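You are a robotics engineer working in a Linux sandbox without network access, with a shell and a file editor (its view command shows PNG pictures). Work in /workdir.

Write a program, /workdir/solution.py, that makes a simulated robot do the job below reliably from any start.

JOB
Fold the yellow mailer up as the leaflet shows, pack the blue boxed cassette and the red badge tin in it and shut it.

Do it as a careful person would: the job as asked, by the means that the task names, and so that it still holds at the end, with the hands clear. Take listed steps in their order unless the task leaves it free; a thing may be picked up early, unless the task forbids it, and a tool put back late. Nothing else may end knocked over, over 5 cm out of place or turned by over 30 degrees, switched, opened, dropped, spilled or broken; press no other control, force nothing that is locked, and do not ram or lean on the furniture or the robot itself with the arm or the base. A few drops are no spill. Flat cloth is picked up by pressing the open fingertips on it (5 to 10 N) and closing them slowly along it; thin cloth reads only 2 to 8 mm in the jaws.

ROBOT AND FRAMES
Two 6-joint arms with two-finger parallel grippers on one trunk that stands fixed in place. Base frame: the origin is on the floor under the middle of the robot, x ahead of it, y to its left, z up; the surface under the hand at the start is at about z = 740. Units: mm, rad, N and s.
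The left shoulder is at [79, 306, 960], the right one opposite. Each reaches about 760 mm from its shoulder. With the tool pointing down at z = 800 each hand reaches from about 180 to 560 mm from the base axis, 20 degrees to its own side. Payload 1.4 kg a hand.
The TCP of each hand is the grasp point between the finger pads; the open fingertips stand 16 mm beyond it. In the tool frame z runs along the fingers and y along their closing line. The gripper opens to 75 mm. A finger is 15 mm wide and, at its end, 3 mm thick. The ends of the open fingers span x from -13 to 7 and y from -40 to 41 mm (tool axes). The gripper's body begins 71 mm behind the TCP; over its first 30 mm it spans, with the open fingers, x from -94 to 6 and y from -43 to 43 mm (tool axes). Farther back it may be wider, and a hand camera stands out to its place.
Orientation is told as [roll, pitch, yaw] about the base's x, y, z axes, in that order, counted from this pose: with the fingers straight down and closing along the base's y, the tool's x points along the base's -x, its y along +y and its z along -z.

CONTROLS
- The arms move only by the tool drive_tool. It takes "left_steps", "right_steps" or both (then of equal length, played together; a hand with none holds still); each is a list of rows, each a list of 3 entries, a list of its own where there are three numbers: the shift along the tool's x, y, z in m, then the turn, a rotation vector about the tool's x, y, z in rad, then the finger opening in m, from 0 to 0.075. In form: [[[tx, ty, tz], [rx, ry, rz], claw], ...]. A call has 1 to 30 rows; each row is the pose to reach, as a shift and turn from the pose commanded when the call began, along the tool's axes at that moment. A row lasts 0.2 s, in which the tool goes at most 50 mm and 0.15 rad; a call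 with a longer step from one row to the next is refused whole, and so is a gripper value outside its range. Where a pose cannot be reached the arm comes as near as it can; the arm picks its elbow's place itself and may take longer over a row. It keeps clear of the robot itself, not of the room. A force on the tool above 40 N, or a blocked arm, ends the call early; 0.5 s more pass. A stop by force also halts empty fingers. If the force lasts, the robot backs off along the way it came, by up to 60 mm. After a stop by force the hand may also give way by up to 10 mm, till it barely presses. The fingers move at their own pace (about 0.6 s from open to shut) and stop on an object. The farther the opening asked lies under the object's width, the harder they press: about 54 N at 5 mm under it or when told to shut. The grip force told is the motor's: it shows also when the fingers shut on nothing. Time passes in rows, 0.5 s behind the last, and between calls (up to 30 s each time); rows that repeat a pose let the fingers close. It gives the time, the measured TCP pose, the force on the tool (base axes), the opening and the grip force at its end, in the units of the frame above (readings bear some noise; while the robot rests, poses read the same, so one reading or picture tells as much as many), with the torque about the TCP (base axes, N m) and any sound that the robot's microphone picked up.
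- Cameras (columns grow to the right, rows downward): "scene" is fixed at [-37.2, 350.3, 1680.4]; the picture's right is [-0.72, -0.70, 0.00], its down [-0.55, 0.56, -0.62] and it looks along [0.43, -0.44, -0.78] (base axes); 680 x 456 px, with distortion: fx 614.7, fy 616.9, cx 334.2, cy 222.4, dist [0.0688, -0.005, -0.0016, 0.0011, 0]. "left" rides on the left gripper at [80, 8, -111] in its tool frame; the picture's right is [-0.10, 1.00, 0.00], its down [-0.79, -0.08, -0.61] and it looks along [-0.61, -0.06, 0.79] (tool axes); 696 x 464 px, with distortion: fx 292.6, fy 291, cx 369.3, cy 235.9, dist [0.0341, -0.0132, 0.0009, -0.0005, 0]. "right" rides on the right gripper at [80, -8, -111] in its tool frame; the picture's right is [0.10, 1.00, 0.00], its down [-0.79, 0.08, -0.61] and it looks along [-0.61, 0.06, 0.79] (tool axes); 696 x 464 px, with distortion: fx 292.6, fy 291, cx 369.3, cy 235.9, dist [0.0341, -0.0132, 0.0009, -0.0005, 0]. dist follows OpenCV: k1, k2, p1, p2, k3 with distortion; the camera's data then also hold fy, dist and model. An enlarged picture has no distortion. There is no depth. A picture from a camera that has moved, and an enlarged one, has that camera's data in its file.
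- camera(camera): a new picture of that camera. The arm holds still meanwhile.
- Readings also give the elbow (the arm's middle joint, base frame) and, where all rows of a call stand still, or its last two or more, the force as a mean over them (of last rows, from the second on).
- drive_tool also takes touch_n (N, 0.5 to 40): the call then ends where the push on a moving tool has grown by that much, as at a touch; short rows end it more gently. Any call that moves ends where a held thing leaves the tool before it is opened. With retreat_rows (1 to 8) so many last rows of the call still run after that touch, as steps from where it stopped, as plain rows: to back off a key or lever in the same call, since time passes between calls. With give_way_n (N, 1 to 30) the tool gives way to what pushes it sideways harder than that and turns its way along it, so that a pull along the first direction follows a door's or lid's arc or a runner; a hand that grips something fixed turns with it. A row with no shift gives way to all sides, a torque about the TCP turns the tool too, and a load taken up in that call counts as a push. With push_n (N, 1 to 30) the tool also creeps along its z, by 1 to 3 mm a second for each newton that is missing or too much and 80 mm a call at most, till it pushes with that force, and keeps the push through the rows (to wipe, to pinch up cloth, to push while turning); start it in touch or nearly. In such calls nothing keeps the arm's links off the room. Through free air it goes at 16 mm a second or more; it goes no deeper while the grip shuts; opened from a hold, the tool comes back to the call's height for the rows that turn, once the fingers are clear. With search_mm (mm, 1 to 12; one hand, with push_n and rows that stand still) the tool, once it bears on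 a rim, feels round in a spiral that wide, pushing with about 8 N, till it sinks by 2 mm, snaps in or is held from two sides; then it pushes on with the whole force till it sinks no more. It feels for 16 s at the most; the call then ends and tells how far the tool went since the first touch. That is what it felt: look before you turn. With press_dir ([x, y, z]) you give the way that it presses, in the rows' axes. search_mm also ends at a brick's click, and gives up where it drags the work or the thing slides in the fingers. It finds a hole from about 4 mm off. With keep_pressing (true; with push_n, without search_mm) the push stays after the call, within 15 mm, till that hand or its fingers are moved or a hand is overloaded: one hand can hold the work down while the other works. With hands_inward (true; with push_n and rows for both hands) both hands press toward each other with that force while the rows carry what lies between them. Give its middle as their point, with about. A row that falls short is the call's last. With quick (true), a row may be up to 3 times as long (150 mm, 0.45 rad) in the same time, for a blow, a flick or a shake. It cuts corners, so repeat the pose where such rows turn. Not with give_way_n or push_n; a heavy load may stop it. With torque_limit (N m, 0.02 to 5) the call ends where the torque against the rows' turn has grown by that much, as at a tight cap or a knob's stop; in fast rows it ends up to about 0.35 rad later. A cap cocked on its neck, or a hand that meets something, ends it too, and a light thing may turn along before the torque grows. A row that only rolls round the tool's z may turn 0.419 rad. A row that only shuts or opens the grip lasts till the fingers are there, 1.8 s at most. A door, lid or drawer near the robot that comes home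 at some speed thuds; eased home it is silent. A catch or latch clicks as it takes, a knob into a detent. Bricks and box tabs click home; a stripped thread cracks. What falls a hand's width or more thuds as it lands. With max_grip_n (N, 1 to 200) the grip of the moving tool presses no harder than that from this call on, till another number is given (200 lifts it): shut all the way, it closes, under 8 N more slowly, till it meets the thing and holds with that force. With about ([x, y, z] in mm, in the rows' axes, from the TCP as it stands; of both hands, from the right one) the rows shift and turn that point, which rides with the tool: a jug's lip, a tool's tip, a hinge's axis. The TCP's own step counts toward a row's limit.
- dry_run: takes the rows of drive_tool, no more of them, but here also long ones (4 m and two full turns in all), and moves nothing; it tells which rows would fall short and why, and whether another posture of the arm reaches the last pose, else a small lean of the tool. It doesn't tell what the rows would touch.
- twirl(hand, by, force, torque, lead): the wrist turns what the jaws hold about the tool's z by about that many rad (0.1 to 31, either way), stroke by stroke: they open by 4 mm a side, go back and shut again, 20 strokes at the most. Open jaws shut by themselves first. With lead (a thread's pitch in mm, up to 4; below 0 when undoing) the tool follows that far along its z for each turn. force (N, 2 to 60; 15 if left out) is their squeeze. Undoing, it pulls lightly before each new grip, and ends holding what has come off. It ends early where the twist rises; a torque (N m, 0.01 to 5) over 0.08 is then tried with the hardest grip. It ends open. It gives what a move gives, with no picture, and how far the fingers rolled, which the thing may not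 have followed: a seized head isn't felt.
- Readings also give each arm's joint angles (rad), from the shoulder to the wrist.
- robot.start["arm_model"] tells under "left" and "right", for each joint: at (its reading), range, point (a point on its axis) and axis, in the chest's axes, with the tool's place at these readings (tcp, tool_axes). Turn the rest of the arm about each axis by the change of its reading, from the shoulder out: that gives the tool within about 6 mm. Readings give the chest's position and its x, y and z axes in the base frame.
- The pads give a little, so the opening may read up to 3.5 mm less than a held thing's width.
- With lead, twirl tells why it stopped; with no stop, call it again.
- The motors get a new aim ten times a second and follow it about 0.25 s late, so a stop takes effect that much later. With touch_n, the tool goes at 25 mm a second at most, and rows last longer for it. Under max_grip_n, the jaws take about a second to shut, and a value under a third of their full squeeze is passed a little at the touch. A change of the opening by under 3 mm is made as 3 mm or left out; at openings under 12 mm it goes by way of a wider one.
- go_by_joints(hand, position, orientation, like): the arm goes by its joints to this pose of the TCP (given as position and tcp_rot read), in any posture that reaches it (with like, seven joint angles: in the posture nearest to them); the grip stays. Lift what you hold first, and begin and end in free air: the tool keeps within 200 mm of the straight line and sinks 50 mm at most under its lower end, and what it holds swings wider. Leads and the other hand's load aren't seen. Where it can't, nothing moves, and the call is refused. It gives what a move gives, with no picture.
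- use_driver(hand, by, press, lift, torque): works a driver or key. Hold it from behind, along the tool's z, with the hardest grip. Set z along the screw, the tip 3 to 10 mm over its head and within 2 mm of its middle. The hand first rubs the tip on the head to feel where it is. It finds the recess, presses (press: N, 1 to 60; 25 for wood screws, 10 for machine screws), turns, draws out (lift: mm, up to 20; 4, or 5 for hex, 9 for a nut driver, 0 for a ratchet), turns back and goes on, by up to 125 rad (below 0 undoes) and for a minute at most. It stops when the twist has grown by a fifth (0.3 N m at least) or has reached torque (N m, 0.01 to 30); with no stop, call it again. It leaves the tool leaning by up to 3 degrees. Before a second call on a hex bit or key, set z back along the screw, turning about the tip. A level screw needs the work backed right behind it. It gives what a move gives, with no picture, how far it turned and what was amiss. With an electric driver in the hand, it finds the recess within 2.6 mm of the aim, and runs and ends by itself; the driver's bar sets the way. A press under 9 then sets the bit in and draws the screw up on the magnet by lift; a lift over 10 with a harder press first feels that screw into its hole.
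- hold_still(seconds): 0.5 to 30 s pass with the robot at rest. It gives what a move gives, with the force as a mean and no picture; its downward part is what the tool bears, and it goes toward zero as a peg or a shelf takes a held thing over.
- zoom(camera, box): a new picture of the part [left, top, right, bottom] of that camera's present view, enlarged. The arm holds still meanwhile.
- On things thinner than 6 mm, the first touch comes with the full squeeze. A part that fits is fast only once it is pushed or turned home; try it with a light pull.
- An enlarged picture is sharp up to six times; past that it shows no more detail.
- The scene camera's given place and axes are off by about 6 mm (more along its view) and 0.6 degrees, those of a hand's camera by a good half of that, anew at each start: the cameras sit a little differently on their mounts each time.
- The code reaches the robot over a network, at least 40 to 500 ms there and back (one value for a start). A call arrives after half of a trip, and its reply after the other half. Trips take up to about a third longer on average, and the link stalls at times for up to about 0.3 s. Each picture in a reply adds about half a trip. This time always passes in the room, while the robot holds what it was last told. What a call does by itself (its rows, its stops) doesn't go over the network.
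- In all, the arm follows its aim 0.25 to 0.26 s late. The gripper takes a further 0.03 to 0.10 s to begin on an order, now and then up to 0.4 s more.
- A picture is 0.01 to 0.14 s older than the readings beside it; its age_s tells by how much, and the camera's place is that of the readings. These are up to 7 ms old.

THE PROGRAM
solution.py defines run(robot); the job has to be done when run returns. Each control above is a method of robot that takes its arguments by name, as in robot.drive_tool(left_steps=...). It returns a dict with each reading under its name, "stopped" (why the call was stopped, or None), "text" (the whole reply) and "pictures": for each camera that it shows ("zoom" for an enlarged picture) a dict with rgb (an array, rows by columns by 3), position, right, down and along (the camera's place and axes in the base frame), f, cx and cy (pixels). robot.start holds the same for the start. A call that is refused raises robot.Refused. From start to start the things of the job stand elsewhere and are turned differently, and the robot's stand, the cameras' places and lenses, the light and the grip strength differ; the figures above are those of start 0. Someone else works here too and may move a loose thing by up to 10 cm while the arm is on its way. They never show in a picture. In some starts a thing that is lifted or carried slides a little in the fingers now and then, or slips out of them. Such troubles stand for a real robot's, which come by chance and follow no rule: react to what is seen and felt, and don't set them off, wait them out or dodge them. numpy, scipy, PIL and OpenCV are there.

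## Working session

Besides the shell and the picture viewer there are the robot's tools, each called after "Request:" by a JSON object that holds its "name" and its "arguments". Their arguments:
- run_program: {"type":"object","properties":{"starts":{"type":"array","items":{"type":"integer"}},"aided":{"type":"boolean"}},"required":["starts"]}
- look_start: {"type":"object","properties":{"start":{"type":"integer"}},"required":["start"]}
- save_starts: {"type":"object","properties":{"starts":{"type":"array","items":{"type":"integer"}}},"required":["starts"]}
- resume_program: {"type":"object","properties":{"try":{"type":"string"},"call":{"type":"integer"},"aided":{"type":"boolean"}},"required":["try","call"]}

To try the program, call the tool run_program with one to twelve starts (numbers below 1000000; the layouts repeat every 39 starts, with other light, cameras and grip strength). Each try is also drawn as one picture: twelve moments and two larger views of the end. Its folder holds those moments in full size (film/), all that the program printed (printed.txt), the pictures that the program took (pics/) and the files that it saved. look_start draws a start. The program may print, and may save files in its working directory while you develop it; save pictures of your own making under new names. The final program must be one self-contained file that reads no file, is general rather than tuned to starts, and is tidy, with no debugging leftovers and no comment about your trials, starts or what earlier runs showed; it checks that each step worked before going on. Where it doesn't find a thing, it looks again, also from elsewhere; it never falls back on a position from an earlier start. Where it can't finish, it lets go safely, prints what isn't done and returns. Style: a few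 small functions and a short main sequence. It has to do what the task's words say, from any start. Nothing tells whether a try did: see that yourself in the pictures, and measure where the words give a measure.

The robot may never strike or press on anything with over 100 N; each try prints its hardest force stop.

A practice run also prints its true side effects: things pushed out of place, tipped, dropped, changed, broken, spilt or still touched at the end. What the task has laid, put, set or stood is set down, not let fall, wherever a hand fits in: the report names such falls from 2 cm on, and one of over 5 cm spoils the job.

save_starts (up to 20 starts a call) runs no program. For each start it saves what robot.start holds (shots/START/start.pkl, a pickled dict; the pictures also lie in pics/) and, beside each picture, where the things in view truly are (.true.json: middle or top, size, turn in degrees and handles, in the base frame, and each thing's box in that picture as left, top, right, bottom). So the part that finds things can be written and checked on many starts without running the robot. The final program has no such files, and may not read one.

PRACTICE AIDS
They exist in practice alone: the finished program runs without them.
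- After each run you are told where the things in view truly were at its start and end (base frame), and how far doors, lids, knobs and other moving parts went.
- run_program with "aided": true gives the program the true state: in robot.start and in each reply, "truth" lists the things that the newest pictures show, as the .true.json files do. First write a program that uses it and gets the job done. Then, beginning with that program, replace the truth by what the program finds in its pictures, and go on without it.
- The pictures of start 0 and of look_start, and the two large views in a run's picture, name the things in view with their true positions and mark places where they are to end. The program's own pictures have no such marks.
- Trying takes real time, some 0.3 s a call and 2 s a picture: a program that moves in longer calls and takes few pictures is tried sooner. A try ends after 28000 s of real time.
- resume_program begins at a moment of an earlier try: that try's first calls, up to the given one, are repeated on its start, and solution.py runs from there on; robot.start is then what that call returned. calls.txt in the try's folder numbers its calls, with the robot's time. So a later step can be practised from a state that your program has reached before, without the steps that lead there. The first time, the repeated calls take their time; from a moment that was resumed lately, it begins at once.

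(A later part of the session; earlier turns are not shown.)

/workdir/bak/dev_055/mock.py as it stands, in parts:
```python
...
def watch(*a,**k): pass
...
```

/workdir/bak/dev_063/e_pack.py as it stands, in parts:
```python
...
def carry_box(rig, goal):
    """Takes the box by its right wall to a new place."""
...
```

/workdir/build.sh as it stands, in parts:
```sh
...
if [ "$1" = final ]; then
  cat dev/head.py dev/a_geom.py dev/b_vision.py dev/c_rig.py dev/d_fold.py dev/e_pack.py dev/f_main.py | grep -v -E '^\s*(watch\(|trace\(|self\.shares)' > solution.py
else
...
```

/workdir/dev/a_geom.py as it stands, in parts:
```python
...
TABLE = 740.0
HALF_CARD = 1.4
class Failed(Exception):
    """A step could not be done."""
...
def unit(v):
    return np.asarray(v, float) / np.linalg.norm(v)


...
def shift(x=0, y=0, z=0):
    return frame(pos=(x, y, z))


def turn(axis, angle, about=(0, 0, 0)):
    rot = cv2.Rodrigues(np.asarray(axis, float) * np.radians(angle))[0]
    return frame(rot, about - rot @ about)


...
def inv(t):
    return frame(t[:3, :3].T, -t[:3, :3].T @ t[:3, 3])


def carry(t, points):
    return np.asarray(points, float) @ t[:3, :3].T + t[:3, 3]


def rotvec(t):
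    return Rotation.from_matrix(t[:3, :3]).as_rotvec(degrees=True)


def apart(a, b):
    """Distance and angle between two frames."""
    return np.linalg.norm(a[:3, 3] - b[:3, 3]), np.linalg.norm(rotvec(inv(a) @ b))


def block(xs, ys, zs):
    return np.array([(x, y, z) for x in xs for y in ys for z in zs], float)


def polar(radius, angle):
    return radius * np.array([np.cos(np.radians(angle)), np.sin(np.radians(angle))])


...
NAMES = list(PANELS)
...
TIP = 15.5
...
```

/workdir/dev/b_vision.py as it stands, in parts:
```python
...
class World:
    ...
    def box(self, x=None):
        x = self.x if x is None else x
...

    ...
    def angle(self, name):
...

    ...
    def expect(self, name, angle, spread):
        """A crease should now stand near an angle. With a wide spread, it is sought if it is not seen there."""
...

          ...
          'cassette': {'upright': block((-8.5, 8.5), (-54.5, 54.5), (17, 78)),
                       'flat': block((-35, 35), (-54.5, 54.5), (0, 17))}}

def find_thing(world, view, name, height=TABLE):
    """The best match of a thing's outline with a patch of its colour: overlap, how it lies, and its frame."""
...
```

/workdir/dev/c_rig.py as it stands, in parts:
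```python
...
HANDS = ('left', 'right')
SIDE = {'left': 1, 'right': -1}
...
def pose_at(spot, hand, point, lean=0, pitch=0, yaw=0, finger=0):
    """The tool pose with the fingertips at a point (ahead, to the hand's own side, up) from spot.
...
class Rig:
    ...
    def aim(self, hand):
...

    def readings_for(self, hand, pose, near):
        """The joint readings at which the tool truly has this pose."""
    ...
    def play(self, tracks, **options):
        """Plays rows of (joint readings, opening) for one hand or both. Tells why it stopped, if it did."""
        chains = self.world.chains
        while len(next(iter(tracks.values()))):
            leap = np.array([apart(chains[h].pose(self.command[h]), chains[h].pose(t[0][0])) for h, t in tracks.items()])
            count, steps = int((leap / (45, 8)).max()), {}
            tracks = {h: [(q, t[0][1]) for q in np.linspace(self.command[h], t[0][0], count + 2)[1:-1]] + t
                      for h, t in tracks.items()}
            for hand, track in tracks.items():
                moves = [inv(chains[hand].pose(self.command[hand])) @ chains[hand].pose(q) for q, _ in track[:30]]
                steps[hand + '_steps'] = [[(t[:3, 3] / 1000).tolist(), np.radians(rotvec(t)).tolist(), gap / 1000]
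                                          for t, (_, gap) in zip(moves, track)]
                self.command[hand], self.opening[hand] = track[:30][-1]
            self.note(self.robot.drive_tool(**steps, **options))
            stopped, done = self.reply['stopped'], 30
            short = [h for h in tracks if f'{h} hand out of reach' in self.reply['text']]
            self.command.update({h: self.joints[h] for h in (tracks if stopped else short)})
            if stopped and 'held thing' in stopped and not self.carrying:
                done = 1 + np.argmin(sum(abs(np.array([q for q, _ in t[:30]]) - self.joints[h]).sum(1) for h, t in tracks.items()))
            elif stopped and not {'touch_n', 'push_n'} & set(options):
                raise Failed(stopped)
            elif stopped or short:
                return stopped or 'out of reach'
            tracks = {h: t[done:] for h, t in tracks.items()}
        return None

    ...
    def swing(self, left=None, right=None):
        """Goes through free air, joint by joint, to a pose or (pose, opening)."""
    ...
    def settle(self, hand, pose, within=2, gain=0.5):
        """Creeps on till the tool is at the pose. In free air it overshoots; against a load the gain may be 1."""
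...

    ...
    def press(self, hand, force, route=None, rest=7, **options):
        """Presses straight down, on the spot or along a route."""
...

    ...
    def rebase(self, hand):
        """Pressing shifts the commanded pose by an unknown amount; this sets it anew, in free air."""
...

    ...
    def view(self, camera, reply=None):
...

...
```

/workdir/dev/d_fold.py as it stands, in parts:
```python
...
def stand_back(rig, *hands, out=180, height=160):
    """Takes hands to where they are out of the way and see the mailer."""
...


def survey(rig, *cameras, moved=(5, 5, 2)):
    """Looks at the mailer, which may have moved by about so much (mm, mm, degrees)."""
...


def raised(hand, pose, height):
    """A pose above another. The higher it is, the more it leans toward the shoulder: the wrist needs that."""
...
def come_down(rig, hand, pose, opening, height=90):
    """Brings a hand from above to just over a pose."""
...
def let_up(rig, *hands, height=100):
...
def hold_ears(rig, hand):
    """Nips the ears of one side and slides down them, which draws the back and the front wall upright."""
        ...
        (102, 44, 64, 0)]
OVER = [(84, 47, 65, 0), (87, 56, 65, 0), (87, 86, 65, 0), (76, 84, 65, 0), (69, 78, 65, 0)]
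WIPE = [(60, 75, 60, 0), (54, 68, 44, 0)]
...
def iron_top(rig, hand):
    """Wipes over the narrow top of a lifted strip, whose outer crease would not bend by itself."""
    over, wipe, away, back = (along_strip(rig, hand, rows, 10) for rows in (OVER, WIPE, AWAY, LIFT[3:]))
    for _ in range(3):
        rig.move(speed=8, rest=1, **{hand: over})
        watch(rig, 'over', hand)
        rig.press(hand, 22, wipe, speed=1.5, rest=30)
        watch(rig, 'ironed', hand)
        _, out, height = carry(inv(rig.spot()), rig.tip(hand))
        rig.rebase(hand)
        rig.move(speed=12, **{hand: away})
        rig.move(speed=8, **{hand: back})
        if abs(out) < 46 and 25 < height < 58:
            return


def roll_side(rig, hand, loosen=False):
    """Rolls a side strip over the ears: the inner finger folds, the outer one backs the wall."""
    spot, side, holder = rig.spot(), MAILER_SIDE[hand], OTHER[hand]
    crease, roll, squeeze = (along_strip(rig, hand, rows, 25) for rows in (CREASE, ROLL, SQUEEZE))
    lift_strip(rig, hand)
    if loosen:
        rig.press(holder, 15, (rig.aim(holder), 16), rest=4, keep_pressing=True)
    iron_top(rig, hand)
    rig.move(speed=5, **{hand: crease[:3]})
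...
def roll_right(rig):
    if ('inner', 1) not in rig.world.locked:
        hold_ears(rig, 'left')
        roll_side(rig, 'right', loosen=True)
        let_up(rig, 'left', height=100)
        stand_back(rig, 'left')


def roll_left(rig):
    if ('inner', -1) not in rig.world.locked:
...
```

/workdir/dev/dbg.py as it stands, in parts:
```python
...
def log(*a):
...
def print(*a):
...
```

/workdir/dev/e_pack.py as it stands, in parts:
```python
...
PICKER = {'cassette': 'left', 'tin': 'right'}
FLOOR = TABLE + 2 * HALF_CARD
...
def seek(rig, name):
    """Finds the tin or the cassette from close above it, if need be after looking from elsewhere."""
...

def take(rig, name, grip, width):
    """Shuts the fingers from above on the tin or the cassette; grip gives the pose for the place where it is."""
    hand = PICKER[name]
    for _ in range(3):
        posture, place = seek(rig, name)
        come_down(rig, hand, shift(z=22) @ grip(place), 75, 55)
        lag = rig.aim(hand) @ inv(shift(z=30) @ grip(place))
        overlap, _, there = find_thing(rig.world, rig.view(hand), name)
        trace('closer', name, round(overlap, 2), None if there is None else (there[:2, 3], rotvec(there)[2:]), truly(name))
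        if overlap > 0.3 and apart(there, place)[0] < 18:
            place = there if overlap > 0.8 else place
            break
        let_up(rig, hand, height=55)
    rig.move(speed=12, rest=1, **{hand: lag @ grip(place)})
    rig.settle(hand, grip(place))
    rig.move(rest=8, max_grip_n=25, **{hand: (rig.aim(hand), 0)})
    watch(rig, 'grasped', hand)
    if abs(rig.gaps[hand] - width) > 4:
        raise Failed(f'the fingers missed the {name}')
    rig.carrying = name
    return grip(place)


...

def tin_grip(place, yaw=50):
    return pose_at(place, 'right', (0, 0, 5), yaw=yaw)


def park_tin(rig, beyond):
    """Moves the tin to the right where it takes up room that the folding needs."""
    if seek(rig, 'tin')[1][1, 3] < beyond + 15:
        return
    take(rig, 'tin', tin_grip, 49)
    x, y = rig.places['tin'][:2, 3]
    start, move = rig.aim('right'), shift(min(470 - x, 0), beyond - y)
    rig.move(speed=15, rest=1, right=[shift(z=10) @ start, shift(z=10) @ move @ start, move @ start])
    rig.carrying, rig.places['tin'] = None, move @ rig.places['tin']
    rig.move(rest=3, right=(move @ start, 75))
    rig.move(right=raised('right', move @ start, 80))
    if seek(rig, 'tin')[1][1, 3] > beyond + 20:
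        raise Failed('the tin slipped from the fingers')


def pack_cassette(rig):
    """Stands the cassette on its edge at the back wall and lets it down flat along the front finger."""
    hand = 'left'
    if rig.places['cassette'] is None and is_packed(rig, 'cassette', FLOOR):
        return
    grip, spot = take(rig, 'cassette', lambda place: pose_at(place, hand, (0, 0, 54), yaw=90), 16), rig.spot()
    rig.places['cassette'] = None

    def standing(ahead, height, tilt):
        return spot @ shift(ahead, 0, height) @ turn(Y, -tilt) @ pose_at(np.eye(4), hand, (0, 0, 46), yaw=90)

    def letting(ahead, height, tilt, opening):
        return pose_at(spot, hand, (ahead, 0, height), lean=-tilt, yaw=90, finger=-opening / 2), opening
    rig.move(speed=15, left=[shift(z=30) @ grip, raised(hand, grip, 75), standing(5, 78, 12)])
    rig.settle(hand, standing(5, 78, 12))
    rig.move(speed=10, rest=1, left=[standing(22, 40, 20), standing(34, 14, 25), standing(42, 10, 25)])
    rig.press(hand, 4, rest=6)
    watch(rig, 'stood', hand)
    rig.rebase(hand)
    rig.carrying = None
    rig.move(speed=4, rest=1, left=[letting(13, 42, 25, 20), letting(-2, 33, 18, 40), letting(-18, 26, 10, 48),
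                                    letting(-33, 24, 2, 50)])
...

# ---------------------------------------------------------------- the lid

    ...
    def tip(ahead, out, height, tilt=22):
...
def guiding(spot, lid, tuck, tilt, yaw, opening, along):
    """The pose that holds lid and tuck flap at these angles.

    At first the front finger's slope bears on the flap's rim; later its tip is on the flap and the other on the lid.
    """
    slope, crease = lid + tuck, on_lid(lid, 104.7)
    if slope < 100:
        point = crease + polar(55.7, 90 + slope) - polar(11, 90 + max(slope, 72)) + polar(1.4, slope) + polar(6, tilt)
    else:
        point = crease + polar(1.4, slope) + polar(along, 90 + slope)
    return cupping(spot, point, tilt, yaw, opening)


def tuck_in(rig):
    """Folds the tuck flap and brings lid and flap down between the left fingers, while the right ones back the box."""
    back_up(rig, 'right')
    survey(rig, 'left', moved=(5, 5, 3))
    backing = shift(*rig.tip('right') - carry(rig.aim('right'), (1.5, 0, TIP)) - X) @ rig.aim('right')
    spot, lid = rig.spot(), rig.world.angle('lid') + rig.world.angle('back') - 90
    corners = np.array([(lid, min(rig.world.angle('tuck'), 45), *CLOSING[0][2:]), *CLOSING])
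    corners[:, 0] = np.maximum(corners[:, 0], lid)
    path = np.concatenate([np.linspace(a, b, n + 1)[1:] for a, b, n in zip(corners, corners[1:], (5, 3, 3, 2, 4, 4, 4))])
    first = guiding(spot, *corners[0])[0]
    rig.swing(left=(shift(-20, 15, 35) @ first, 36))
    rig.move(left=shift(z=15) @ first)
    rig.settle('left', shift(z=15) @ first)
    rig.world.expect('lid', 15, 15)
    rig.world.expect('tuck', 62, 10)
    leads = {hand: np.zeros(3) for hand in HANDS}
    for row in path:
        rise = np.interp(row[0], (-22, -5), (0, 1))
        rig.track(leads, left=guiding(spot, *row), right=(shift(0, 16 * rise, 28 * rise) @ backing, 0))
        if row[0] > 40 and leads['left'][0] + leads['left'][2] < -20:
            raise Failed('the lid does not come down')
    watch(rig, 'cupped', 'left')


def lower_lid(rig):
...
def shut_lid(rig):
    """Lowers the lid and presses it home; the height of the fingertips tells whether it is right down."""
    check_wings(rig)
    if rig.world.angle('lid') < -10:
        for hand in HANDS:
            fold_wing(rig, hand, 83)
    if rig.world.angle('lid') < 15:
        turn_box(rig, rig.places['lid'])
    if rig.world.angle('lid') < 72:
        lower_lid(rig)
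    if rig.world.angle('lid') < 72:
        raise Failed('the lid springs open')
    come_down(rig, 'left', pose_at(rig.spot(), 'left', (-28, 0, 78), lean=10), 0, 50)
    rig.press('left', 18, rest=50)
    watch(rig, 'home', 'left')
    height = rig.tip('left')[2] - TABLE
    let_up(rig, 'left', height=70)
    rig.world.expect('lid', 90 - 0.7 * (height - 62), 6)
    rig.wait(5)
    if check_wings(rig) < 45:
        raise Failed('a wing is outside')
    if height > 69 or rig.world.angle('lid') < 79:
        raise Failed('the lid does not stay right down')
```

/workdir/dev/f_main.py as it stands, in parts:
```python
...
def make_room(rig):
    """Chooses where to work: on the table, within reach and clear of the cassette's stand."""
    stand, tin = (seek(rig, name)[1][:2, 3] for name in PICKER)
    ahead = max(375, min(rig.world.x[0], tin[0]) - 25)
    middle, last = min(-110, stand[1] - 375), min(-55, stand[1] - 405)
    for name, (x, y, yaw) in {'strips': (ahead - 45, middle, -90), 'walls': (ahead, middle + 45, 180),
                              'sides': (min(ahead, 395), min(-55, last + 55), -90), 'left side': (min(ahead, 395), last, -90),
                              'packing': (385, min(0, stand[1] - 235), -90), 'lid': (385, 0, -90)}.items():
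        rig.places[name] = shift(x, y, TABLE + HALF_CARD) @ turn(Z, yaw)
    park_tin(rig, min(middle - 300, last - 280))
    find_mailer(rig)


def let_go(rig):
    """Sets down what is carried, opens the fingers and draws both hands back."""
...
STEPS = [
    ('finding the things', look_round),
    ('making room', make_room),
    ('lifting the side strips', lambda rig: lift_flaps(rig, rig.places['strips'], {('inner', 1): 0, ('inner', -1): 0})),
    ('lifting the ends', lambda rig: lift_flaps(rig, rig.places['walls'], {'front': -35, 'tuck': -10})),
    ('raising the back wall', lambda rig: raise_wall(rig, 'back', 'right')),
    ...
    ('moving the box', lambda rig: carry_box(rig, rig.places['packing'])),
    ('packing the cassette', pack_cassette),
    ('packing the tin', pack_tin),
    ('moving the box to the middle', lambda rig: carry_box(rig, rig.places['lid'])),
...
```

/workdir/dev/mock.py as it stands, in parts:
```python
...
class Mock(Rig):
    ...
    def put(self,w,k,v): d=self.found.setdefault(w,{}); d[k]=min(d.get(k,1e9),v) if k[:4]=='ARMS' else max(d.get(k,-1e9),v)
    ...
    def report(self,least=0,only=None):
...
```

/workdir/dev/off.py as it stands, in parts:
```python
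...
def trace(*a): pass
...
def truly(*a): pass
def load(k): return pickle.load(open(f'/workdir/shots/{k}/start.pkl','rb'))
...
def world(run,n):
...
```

View /tmp/o.jpg

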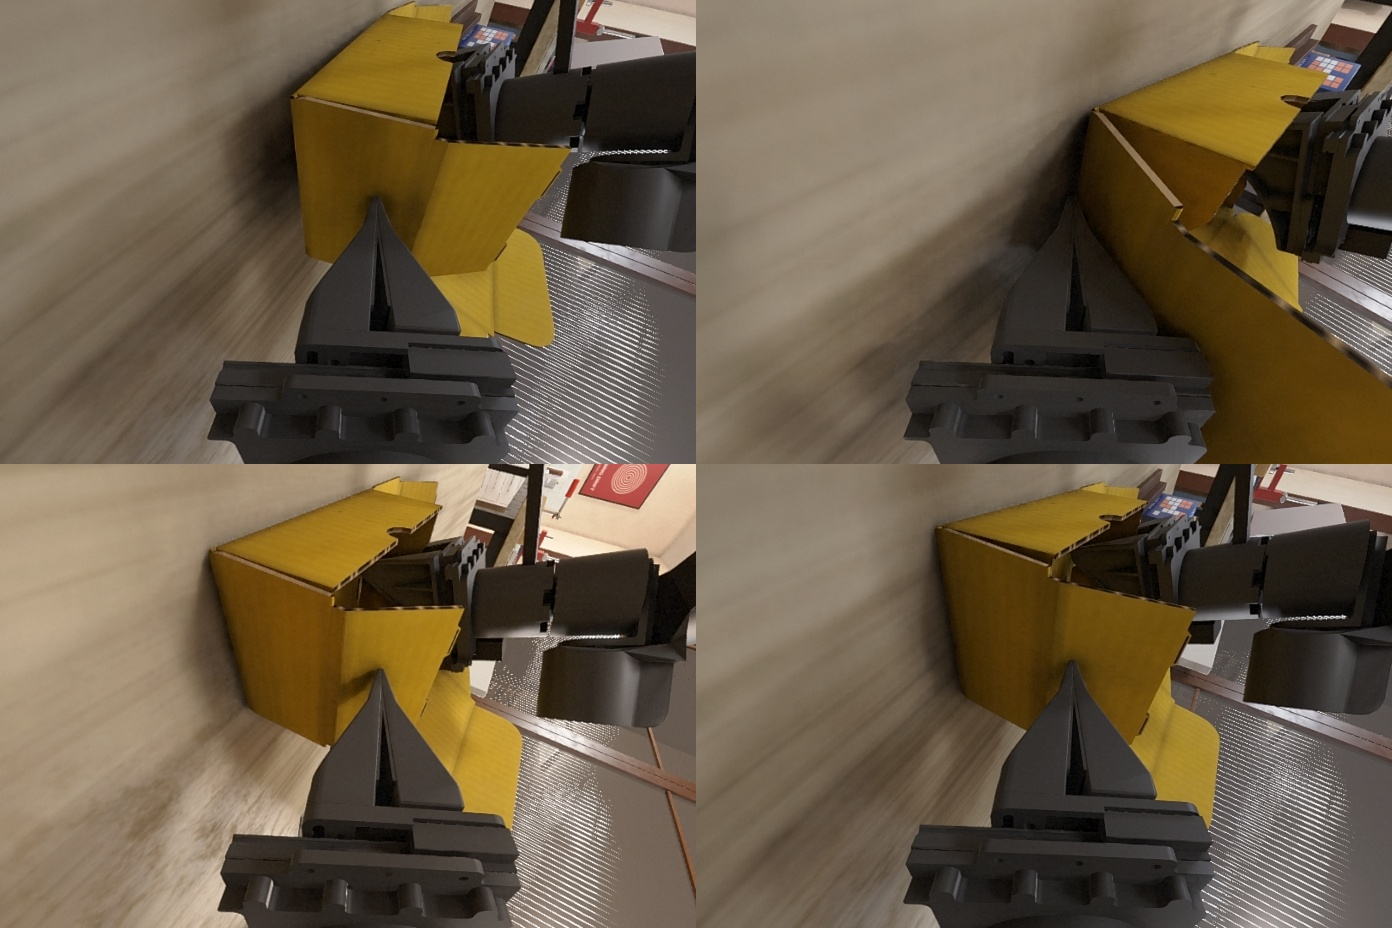

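```bash
cd /workdir && python3 - <<'E'
import re
def sub(f,a,b,n=1):
    s=open(f).read(); assert s.count(a)>=1,(f,a); assert n!=1 or s.count(a)==1,(f,a,s.count(a)); open(f,'w').write(s.replace(a,b))
sub('dev/b_vision.py',"'flat': block((-35, 35), (-54.5, 54.5), (0, 17))","'flat': block((-35, 35), (-54.5, 54.5), (16, 17))")
# rig: go on after a short row
sub('dev/c_rig.py',"""        chains = self.world.chains
        while len""","""        chains, outcome = self.world.chains, None
        while len""")
sub('dev/c_rig.py',"""            elif stopped or short:
                return stopped or 'out of reach'
            tracks = {h: t[done:] for h, t in tracks.items()}
        return None""","""            elif stopped:
                return stopped
            tracks, outcome = {h: t[done:] for h, t in tracks.items()}, 'out of reach' if short else outcome
        return outcome""")
# rolls
sub('dev/d_fold.py',"OVER = [(84, 47, 65, 0), (87, 56, 65, 0), (87, 86, 65, 0),","OVER = [(86, 47, 65, 0), (90, 56, 65, 0), (89, 86, 65, 0),")
s=open('dev/d_fold.py').read()
a=s.index("    for _ in range(3):\n        rig.move(speed=8, rest=1, **{hand: over})"); b=s.index("def roll_side")
s=s[:a]+'''    rig.move(speed=8, rest=1, **{hand: over})
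    watch(rig, 'over', hand)
    rig.press(hand, 22, wipe, speed=1.5, rest=30)
    watch(rig, 'ironed', hand)
    _, out, height = carry(inv(rig.spot()), rig.tip(hand))
    rig.rebase(hand)
    rig.move(speed=12, **{hand: away})
    if abs(out) > 46 or not 25 < height < 60:
        raise Failed('the fingertips slipped off the side strip')
    rig.move(speed=8, **{hand: back})


'''+s[b:]
s=s.replace('''    if ('inner', 1) not in rig.world.locked:
        hold_ears(rig, 'left')
''','''    if ('inner', 1) not in rig.world.locked:
        hold_ears(rig, 'left')
        for _ in range(2):
            if min(map(rig.world.angle, ('front', 'back'))) < 87:
                rig.move(rest=3, left=(rig.aim('left'), 24))
                let_up(rig, 'left', height=90)
                hold_ears(rig, 'left')
''')
open('dev/d_fold.py','w').write(s)

s=open('dev/e_pack.py').read()
a=s.index("def take(rig"); b=s.index("# ---------------------------------------------------------------- the lid")
s=s[:a]+'''def tin_grip(place, yaw=50):
    return pose_at(place, 'right', (0, 0, 5), yaw=yaw)


def grasp_path(name, posture, place):
    """The poses by which the open fingers come round a thing, and its width between them.

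    They only just span a flat cassette: the front one pushes it a little while the other comes down behind it.
    """
    if name == 'tin':
        return [tin_grip(place)], 49
    if posture == 'upright':
        return [pose_at(place, 'left', (0, 0, 54), yaw=90)], 16
    place = place @ turn(Z, 180 * (rotvec(place)[2] < -45))
    return [pose_at(place, 'left', (ahead, 0, 7), lean=-tilt, yaw=90, finger=-37.5)
            for ahead, tilt in ((-47, 22), (-32, 22), (-29, 10), (-26, 0))], 69


def take(rig, name):
    """Shuts the fingers from above on the tin or the cassette. Tells how it lay."""
    hand = PICKER[name]
    for _ in range(3):
        posture, place = seek(rig, name)
        path, width = grasp_path(name, posture, place)
        come_down(rig, hand, shift(z=22) @ path[0], 75, 55)
        lag = rig.aim(hand) @ inv(shift(z=30) @ path[0])
        overlap, _, there = find_thing(rig.world, rig.view(hand), name)
        trace('closer', name, round(overlap, 2), None if there is None else (there[:2, 3], rotvec(there)[2:]), truly(name))
        if overlap > 0.3 and apart(there, place)[0] < 12:
            break
        let_up(rig, hand, height=55)
    rig.move(speed=12, rest=1, **{hand: lag @ path[0]})
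    rig.settle(hand, path[0])
    lag = rig.aim(hand) @ inv(path[0])
    rig.move(speed=4, **{hand: [lag @ pose for pose in path]})
    rig.move(rest=8, max_grip_n=25, **{hand: (rig.aim(hand), 0)})
    watch(rig, 'grasped', hand)
    if abs(rig.gaps[hand] - width) > 4:
        raise Failed(f'the fingers missed the {name}')
    rig.carrying = name
    return posture


def bring(rig, hand, goal):
    """Carries what a hand holds to a pose over the box, coming from the side to keep clear of the lid."""
    grip = rig.aim(hand)
    rig.move(speed=18, **{hand: [shift(z=30) @ grip, raised(hand, grip, 60), shift(y=195 * SIDE[hand]) @ goal, goal]})
    rig.settle(hand, goal)


def drag_thing(rig, hand, place, by):
    """Slides a thing with the closed fingertips pressed on it. Gives the height at which they then bear on it."""
    come_down(rig, hand, pose_at(shift(*place[:2, 3], TABLE), hand, (0, 0, 78), lean=15, pitch=20), 0, 20)
    rig.press(hand, 5, rest=26)
    watch(rig, 'stood', hand)
    rig.press(hand, 5, shift(*by + 3 * unit(by)) @ rig.aim(hand), speed=4)
    watch(rig, 'stood', hand)
    height = rig.tip(hand)[2]
    let_up(rig, hand, height=80)
    return height


def park_tin(rig, beyond):
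    """Moves the tin to the right where it takes up room that the folding needs."""
    if seek(rig, 'tin')[1][1, 3] < beyond + 15:
        return
    take(rig, 'tin')
    x, y = rig.places['tin'][:2, 3]
    start, move = rig.aim('right'), shift(min(470 - x, 0), beyond - y)
    rig.move(speed=15, rest=1, right=[shift(z=10) @ start, shift(z=10) @ move @ start, move @ start])
    rig.carrying, rig.places['tin'] = None, move @ rig.places['tin']
    rig.move(rest=3, right=(move @ start, 75))
    rig.move(right=raised('right', move @ start, 80))
    if seek(rig, 'tin')[1][1, 3] > beyond + 20:
        raise Failed('the tin slipped from the fingers')


def lay_cassette_down(rig):
    """Stands the cassette on its edge at the back wall and lets it down flat along the front finger."""
    hand, spot = 'left', rig.spot() @ shift(y=-2)

    def standing(ahead, height, tilt):
        return spot @ shift(ahead, 0, height) @ turn(Y, -tilt) @ pose_at(np.eye(4), hand, (0, 0, 46), yaw=90)

    def letting(ahead, height, tilt, opening):
        return pose_at(spot, hand, (ahead, 0, height), lean=-tilt, yaw=90, finger=-opening / 2), opening
    bring(rig, hand, standing(5, 78, 12))
    rig.move(speed=10, rest=1, left=[standing(22, 40, 20), standing(34, 14, 25), standing(42, 10, 25)])
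    rig.press(hand, 4, rest=6)
    watch(rig, 'stood', hand)
    rig.rebase(hand)
    rig.carrying = None
    rig.move(speed=4, rest=1, left=[letting(13, 42, 25, 20), letting(-2, 33, 18, 40), letting(-18, 26, 10, 48),
                                    letting(-33, 24, 2, 50)])
    rig.move(left=[letting(-26, 70, 5, 50), letting(-36, 110, 12, 50)])


def set_down(rig, hand, goal, opening):
    """Lowers what a hand holds flat into the box till it touches, and lets go."""
    bring(rig, hand, shift(z=TABLE + 85 - carry(goal, (0, 0, TIP))[2]) @ goal)
    rig.move(speed=10, rest=1, **{hand: shift(z=8) @ goal})
    rig.press(hand, 4, rest=6)
    watch(rig, 'stood', hand)
    rig.carrying = None
    rig.move(rest=4, **{hand: (rig.aim(hand), opening)})
    let_up(rig, hand, height=80)


def put_cassette(rig):
    """Takes the cassette out of its stand, or off the table if it has fallen, and puts it into the box."""
    posture, place = seek(rig, 'cassette')
    across, along, _ = carry(inv(rig.places['stand']), place[:3, 3])
    if posture == 'flat' and abs(across) < 88 and abs(along) < 120:
        by = (np.copysign(100, across) - across) * rig.places['stand'][:3, 0]
        drag_thing(rig, 'left', place, by)
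        rig.places['cassette'] = shift(*by) @ place
    posture, rig.places['cassette'] = take(rig, 'cassette'), None
    if posture == 'upright':
        lay_cassette_down(rig)
    else:
        set_down(rig, 'left', pose_at(rig.spot(), 'left', (0, 0, 10), yaw=90), 75)


def put_tin(rig):
    _, rig.places['tin'] = take(rig, 'tin'), None
    set_down(rig, 'right', tin_grip(rig.spot() @ shift(z=HALF_CARD + 17), 90), 62)


def look_in(rig, name, bed):
    """Looks into the box for a thing. If it is there, gives its frame and whether it seems to lie flat on its bed."""
    hand = PICKER[name]
    rig.swing(**{hand: (pose_at(rig.spot(), hand, (-22, 10, 125), lean=-12, yaw=90), 75)})
    overlap, posture, place = find_thing(rig.world, rig.view(hand), name, bed)
    trace('packed?', name, round(overlap, 2), posture, None if place is None else (place[:2, 3], rotvec(place)[2:]), truly(name))
    rig.move(**{hand: shift(y=110 * SIDE[hand]) @ rig.aim(hand)})
    stand_back(rig, hand)
    survey(rig, hand)
    if overlap > 0.3 and all(abs(carry(inv(rig.spot()), place[:3, 3]))[:2] < (56, 85)):
        return place, overlap > 0.78 and posture == 'flat'
    return None


def pack(rig, name, put, bed, middle, play):
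    """Puts a thing into the box, and sees that it lies flat within so much play of a middle, clear of the lid's flaps."""
    if rig.places[name] is not None or not look_in(rig, name, bed):
        put(rig)
    for _ in range(3):
        found = look_in(rig, name, bed)
        if not found:
            raise Failed(f'the {name} is not in the box')
        place, flat = found
        lie = inv(rig.spot()) @ place
        if flat and all(abs(lie[:2, 3] - middle) < play) and abs(rotvec(lie)[2]) < 12:
            return
        goal = middle if flat else (np.copysign(12, -lie[0, 3]), 0)
        height = drag_thing(rig, PICKER[name], place, rig.spot()[:3, :2] @ (goal - lie[:2, 3]))
    if height > bed + 25:
        raise Failed(f'the {name} does not lie flat in the box')


'''+s[b:]
s=s.replace("""        point = crease + polar(55.7, 90 + slope) - polar(11, 90 + max(slope, 72)) + polar(1.4, slope) + polar(6, tilt)
""","""        point = crease + polar(55.7, 90 + slope) - polar(11, 90 + max(slope, 72)) + polar(1.4, slope) + polar(6, tilt)
        point[1] -= np.interp(slope, (20, 60), (8, 0))
""")
s=s.replace("""    rig.swing(left=(shift(-20, 15, 35) @ first, 36))
    rig.move(left=shift(z=15) @ first)
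    rig.settle('left', shift(z=15) @ first)
""","""    rig.swing(left=(shift(-20, 15, 43) @ first, 36))
    rig.move(rest=1, left=[shift(z=23) @ first, shift(z=5) @ first])
    rig.settle('left', shift(z=5) @ first)
""")
s=s.replace("if rig.world.angle('lid') < 72:\n        lower_lid(rig)\n    if rig.world.angle('lid') < 72:","if rig.world.angle('lid') < 60:\n        lower_lid(rig)\n    if rig.world.angle('lid') < 60:")
open('dev/e_pack.py','w').write(s)
sub('dev/f_main.py',"""    ('packing the cassette', pack_cassette),
    ('packing the tin', pack_tin),""","""    ('packing the cassette', lambda rig: pack(rig, 'cassette', put_cassette, FLOOR, (18, -2), (28, 7))),
    ('packing the tin', lambda rig: pack(rig, 'tin', put_tin, FLOOR + 17, (8, 0), (22, 32))),""")
sub('dev/f_main.py',"""    ahead = max(375""","""    rig.places['stand'] = rig.places['cassette']
    ahead = max(375""")
E
grep -n "def polar" -A3 dev/a_geom.py; grep -n "def unit" -A3 dev/a_geom.py; cat /tmp/t5.py; cat dev/mock.py | head -90
```

```text
64:def polar(radius, angle):
65-    return radius * np.array([np.cos(np.radians(angle)), np.sin(np.radians(angle))])
66-
67-
18:def unit(v):
19-    return np.asarray(v, float) / np.linalg.norm(v)
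20-
21-
exec(open('/workdir/dev/mock.py').read())
for stand,tin,last in (((346,243),(313,-442),-162),((552,429),(472,-410),-55),((447,196),(370,-489),-209)):
    r=Mock(load(1),(390,last,-90)); W=r.world; r.sag=1
    for n in NAMES[1:]: W.expect(n,{'lid':-25,'tuck':22}.get(n,0 if n[0]=='wing' else 90),1)
    r.places={'cassette':shift(*stand,TABLE),'tin':shift(*tin,TABLE)}
    r.places['lid']=shift(385,0,741.4)@turn(Z,-90)
    find_thing=lambda w,v,name,h=0: (1,'flat',r.places[name] if r.places[name] is not None else W.box())
    try:
        r.least=9; stand_back(r,*HANDS); carry_box(r,shift(385,min(0,stand[1]-235),741.4)@turn(Z,-90))
        r.least=16; pack_cassette(r); r.least=49; pack_tin(r); r.least=9
        fold_wing(r,'left'); fold_wing(r,'right'); r.least=0; shut_lid(r)
    except Failed as e: print('FAILED',e)
    for w in list(r.found):
        if w.startswith(('tuck_in','track','squeeze_wing','twist_wing','shut_lid')): r.found[w]={a:b for a,b in r.found[w].items() if not any(t in a for t in ('wing','lid','tuck'))}
    r.report(3)
"""offline: perfect robot, reports reach and clearance per calling function"""
import inspect, collections
from scipy.spatial import ConvexHull
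exec(open('/workdir/dev/off.py').read())
def grid(outline):
    lo,hi=outline.min(0),outline.max(0)
    g=np.stack(np.meshgrid(np.arange(lo[0],hi[0],6),np.arange(lo[1],hi[1],6)),-1).reshape(-1,2)
    g=g[[cv2.pointPolygonTest(outline.astype(np.float32),tuple(p),False)>=0 for p in g]]
    return np.c_[g,0*g[:,0]]
CLOUD={n:np.r_[grid(PANELS[n][3]),EDGE_POINTS[EDGE_OWNER==k]] for k,n in enumerate(NAMES)}
PIECES=['finger','finger','body','wrist','camera','stalk']
EQ=[ConvexHull(p).equations for p in hand_hulls(0)]
def surface(p):
    w=np.random.RandomState(0).dirichlet(np.ones(len(p))*.15,150); return np.r_[p,w@p]
def depth(tool,gap,pts):
    q=carry(inv(tool),pts); out=[]
    for k,e in enumerate(EQ):
        qq=q-(0,(gap/2,-gap/2,0,0,0,0)[k],0)
        out.append(-(qq@e[:,:3].T+e[:,3]).max(1).min())
    return out
def nm(n): return n if isinstance(n,str) else n[0]+'LR'[n[1]>0]
def arms_near(W,js):
    def links(h):
        ch=W.chains[h]; L=ch.links(js[h]); P=[carry(t,p) for t,p in zip(L,ch.points)]; T=L[-1]@ch.tool
        return {'fore':np.linspace(P[2],P[3],8),'hand':np.r_[np.linspace(P[3],P[4],3),np.linspace(P[4],carry(T,(-44,0,-90)),4)]}
    A,B=links('left'),links('right')
    return [(np.linalg.norm(A[a][:,None]-B[b][None],axis=2).min(),a,b) for a in A for b in B]
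class Mock(Rig):
    def __init__(self,start,box,stand=None):
        self.world=World(start); self.clicks=0; self.note(start); self.command=dict(self.joints); self.opening={h:75. for h in HANDS}
        self.world.x[:3]=box; self.found=collections.OrderedDict(); self.rows=0; self.pics=0; self.hit=True; self.carrying=None; self.places={}
        self.obst={} if stand is None else {'cassette':np.array([(stand[0]+a,stand[1]+b,818) for a in (-9,9) for b in range(-55,56,5)]),'stand':np.array([(stand[0]+a,stand[1]+b,760) for a in range(-35,36,10) for b in range(-65,66,10)])}
    def where(self):
        st=[f for f in inspect.stack(0) if f.filename in ('c_rig','d_fold','e_pack','f_main') and f.function not in ('where','move','swing','play','settle','press','<lambda>','<dictcomp>','<module>','set_crease')]
        return '<'.join(f'{f.function}:{f.lineno}' for f in st[:2])
    def put(self,w,k,v): d=self.found.setdefault(w,{}); d[k]=min(d.get(k,1e9),v) if k[:4]=='ARMS' else max(d.get(k,-1e9),v)
    def play(self,tracks,**o):
        w=self.where(); W=self.world
        obst={nm(n):carry(t,CLOUD[n]) for n,t in W.panels().items() if n!='base'}|self.obst
        n=len(next(iter(tracks.values()))); self.rows+=n+2.5*np.ceil(n/30)+2
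        for i in range(n):
            for h,t in tracks.items():
                d,a=apart(W.chains[h].pose(self.command[h]),W.chains[h].pose(t[i][0]))
                if d>50 or a>8.5: self.put(w,'STEP',max(d,a))
                self.command[h],self.opening[h]=t[i]
            self.joints=dict(self.command); self.gaps={h:max(g,self.least) for h,g in self.opening.items()}; self.clicks=2
            if i%3==0:
                for d,a,b in arms_near(W,self.joints):
                    if d<(150 if 'fore' in (a,b) else 125): self.put(w,f'ARMS {a}-{b}',d)
            for h in tracks:
                ch=W.chains[h]; q=self.joints[h]; m=np.minimum(q-ch.limits[0],ch.limits[1]-q)
                if m.min()<8: self.put(w,f'{h[0]}:J{JOINTS[m.argmin()]+1}',-m.min())
                if q[2]>self.ELBOW[1] or q[2]<self.ELBOW[0]: self.put(w,f'{h[0]}:elbow',q[2])
                if not self.hit: continue
                T=self.pose(h); g=self.gaps[h]
                for k,p in enumerate(hand_hulls(g)):
                    z=carry(T,p[4:] if k<2 else p)[:,2].min()-TABLE
                    if z<8: self.put(w,f'{h[0]}:{PIECES[k]}/table',-z)
                for k,p in enumerate(hand_hulls(g)):
                    q=carry(T,surface(p)); q=q[(q[:,2]<905)&(q[:,2]>790)&(abs(q[:,1])<470)]
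                    if len(q) and q[:,0].min()<185: self.put(w,f'{h[0]}:{PIECES[k]}/shelf',185-q[:,0].min())
                O=OTHER[h]; other={'hand':np.concatenate([carry(self.pose(O),surface(p)) for p in hand_hulls(self.gaps[O])])} if np.linalg.norm(T[:3,3]-self.pose(O)[:3,3])<330 else {}
                for name,pts in (obst|other).items():
                    for k,d in enumerate(depth(T,g,pts)):
                        if d>(-10 if name in('hand','cassette','stand') else -3): self.put(w,f'{h[0]}:{PIECES[k]}/{name}',d)
    ELBOW=(-1e9,1e9); least=0
    def wait(self,t): self.rows+=5*t
    def rebase(self,h): self.rows+=6
    def look(self,*c):
        self.pics+=len(c); W=self.world
        if W.angle('front ear' and ('front ear',-1))>50 and W.angle(('outer',1))<5 and not hasattr(self,'sag'):
            self.sag=1; W.expect('back',73,1); W.expect('lid',-25,1); W.expect('front',76,1)
        return True
    def view(self,*a): return None
    def report(self,least=0,only=None):
        for w,d in self.found.items():
            t=' '.join(f'{k}={v:.0f}' for k,v in d.items() if (v>least or ':J' in k or 'cass' in k) and not (only and k[0]!=only and '/' in k))
            if t: print(w,t)
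        self.found.clear(); print('time',self.rows*.2,'pics',self.pics)
World.touched=lambda *a: None

def seek(rig,name):
    hand=PICKER[name]; x,y=rig.places[name][:2,3]
    rig.swing(**{hand: (raised(hand, pose_at(shift(max(x - 25, 300), y, TABLE), hand, (0, 0, 0)), 135), 75)})
    return 'upright',rig.places[name]
```

```bash
cd /workdir && grep -c "def put_cassette\|def drag_thing\|def pack(" dev/e_pack.py && cat build.sh && cat > /tmp/t7.py <<'E'
exec(open('/workdir/dev/mock.py').read())
for stand,tin,last in (((346,243),(313,-442),-162),((552,429),(472,-410),-55),((447,196),(370,-489),-209)):
    r=Mock(load(1),(390,last,-90)); W=r.world; r.sag=1
    for n in NAMES[1:]: W.expect(n,{'lid':-25,'tuck':22}.get(n,0 if n[0]=='wing' else 90),1)
    r.places={'cassette':shift(*stand,TABLE),'tin':shift(*tin,TABLE),'stand':shift(*stand,TABLE)}
    r.places['lid']=shift(385,0,741.4)@turn(Z,-90)
    find_thing=lambda w,v,name,h=0: (1,'flat',r.places[name] if r.places[name] is not None else r.spot()@shift(13,0,0))
    try:
        r.least=9; stand_back(r,*HANDS); carry_box(r,shift(385,min(0,stand[1]-235),741.4)@turn(Z,-90)); r.found.clear()
        r.least=16; STEPS[12][1](r); r.least=49; STEPS[13][1](r); r.least=0
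        drag_thing(r,'left',r.spot()@shift(13,10,0),np.array([5,-10.,0])); stand_back(r,'left')
        drag_thing(r,'right',r.spot()@shift(13,-40,0),np.array([0,40.,0])); stand_back(r,'right')
        r.least=69; set_down(r, 'left', pose_at(r.spot(), 'left', (0, 0, 10), yaw=90), 75); stand_back(r,'left'); r.report(1)
        r.least=9; r.hit=False; carry_box(r,r.places['lid']); r.least=0; tuck_in(r)
    except Failed as e: print('FAILED',e)
    r.report(3)
r=Mock(load(1),(390,0,-90)); W=r.world
for x in (290,350,450,550,600):
    out=''
    for y in (150,250,430):
        bad=[]
        for yaw in range(-90,91,15):
            try:
                for p in grasp_path('cassette','flat',shift(x,y,TABLE)@turn(Z,yaw))[0]:
                    r.readings_for('left',p,W.chains['left'].zero)
                r.readings_for('left',raised('left',shift(z=22)@grasp_path('cassette','flat',shift(x,y,TABLE)@turn(Z,yaw))[0][0],55),W.chains['left'].zero)
            except Failed: bad.append(yaw)
        try: r.readings_for('left',raised('left',pose_at(shift(x,y,TABLE),'left',(0,0,78),lean=15,pitch=20),20),W.chains['left'].zero); d=''
        except Failed: d='nodrag'
        out+=f' y{y}:{bad}{d}'
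    print(x,out)
print(W.chains['left'].limits)
E
python3 /tmp/t7.py 2>&1 | cut -c1-220
```

```text
3
#!/bin/bash
# build.sh ['python lines']  -> development build;  build.sh final -> final build
cd /workdir
if [ "$1" = final ]; then
  cat dev/head.py dev/a_geom.py dev/b_vision.py dev/c_rig.py dev/d_fold.py dev/e_pack.py dev/f_main.py | grep -v -E '^\s*(watch\(|trace\(|self\.shares)' > solution.py
else
  (cat dev/a_geom.py dev/b_vision.py dev/c_rig.py dev/d_fold.py dev/e_pack.py dev/f_main.py dev/dbg.py; echo; echo "$1") > solution.py
fi
python3 -c "import ast;ast.parse(open('solution.py').read())"; python3 -m pyflakes solution.py 2>/dev/null | head
time 153.1 pics 5
track:126<tuck_in:332 ARMS hand-fore=144
time 203.10000000000002 pics 6
time 154.60000000000002 pics 5
track:126<tuck_in:332 ARMS hand-fore=144
time 204.60000000000002 pics 6
time 154.3 pics 5
track:126<tuck_in:332 ARMS hand-fore=144
time 224.0 pics 9
290  y150:[] y250:[-45] y430:[-45, -30, -15]
350  y150:[] y250:[-45] y430:[-45, -30, -15]
450  y150:[-60] y250:[-45] y430:[-45, -30, -15]
550  y150:[-90, -75, -60, 15, 30, 45, 60, 75, 90] y250:[-90, -75, -60, -45, 75, 90] y430:[-90, -75, -60, -45, -30, 45, 60, 75, 90]
600  y150:[-90, -75, -60, -45, -30, -15, 0, 15, 30, 45, 60, 75, 90] y250:[-90, -75, -60, -45, -15, 0, 15, 30, 45, 60, 75, 90] y430:[-90, -75, -60, -45, -30, -15, 0, 15, 30, 45, 60, 75, 90]
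[[-148.  -88.    2.  -88.    2. -118.]
 [ 173.  118.  175.   88.  178.  118.]]
```

```bash
cd /workdir && python3 - <<'E'
s=open('dev/e_pack.py').read()
s=s.replace("""    place = place @ turn(Z, 180 * (rotvec(place)[2] < -45))
""","""    bearing = np.degrees(np.arctan2(place[1, 3] - 300, place[0, 3] - 60))
    place = place @ turn(Z, 180 * (rotvec(place)[2] < bearing - 20))
""")
open('dev/e_pack.py','w').write(s)
E
python3 /tmp/t7.py 2>&1 | tail -n 6 | cut -c1-200
cat > dev/x7.py <<'E'
def drop_test(rig):
    seek(rig, 'cassette'); rig.places['stand'] = rig.places['cassette']
    take(rig, 'cassette')
    grip = rig.aim('left'); sx = rig.places['stand'][0, 3]
    rig.move(speed=15, left=[shift(z=30) @ grip, shift(-22 if sx > 440 else 22, 0, 30) @ grip])
    rig.carrying = None
    rig.move(rest=5, left=(rig.aim('left'), 75))
    let_go(rig)
    global set_down, lay_cassette_down
    for k, yaw in enumerate((35, -50, 0)):
        def set_down(rig, hand, goal, opening):
            g = rig.aim(hand)
            rig.move(speed=10, rest=2, left=shift(z=50) @ g); watch(rig, 'stood', hand)
            g = pose_at(shift(390, 290 + 60 * (rig.places['stand'][1, 3] < 300) * 0, TABLE) @ turn(Z, yaw), hand, (0, 0, 10), yaw=90 if yaw > -20 else -90) if abs(sx - 390) > 125 else shift(z=3) @ g
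            rig.swing(left=shift(z=40) @ g); rig.move(speed=10, left=g); rig.carrying = None
            rig.move(rest=4, left=(g, 75)); let_up(rig, hand, height=60)
        def lay_cassette_down(rig):
            g = rig.aim('left'); log('was upright')
            rig.move(speed=15, left=[shift(z=30) @ g, shift(-35, 0, 30) @ g]); rig.carrying = None
            rig.move(rest=5, left=(rig.aim('left'), 75)); let_go(rig)
        try: put_cassette(rig)
        except Failed as e:
            log('PROBLEM', e); let_go(rig)
STEPS = [STEPS[0], ('drop', drop_test)]
ONCE = True
E
./build.sh "$(cat dev/x7.py)"
```

```text
350  y150:[] y250:[] y430:[]
450  y150:[-60, -45] y250:[] y430:[-15]
550  y150:[-90, -75, -60, -45, 15, 30, 45, 60, 75, 90] y250:[-90, -75, -60, -45, -30, 75, 90] y430:[-90, -75, -60, -45, -30, -15, 45, 60, 75, 90]
600  y150:[-90, -75, -60, -45, -30, -15, 0, 15, 30, 45, 60, 75, 90] y250:[-90, -75, -60, -45, -30, -15, 0, 15, 30, 45, 60, 75, 90] y430:[-90, -75, -60, -45, -30, -15, 0, 15, 30, 45, 60, 75, 90]
[[-148.  -88.    2.  -88.    2. -118.]
 [ 173.  118.  175.   88.  178.  118.]]
```

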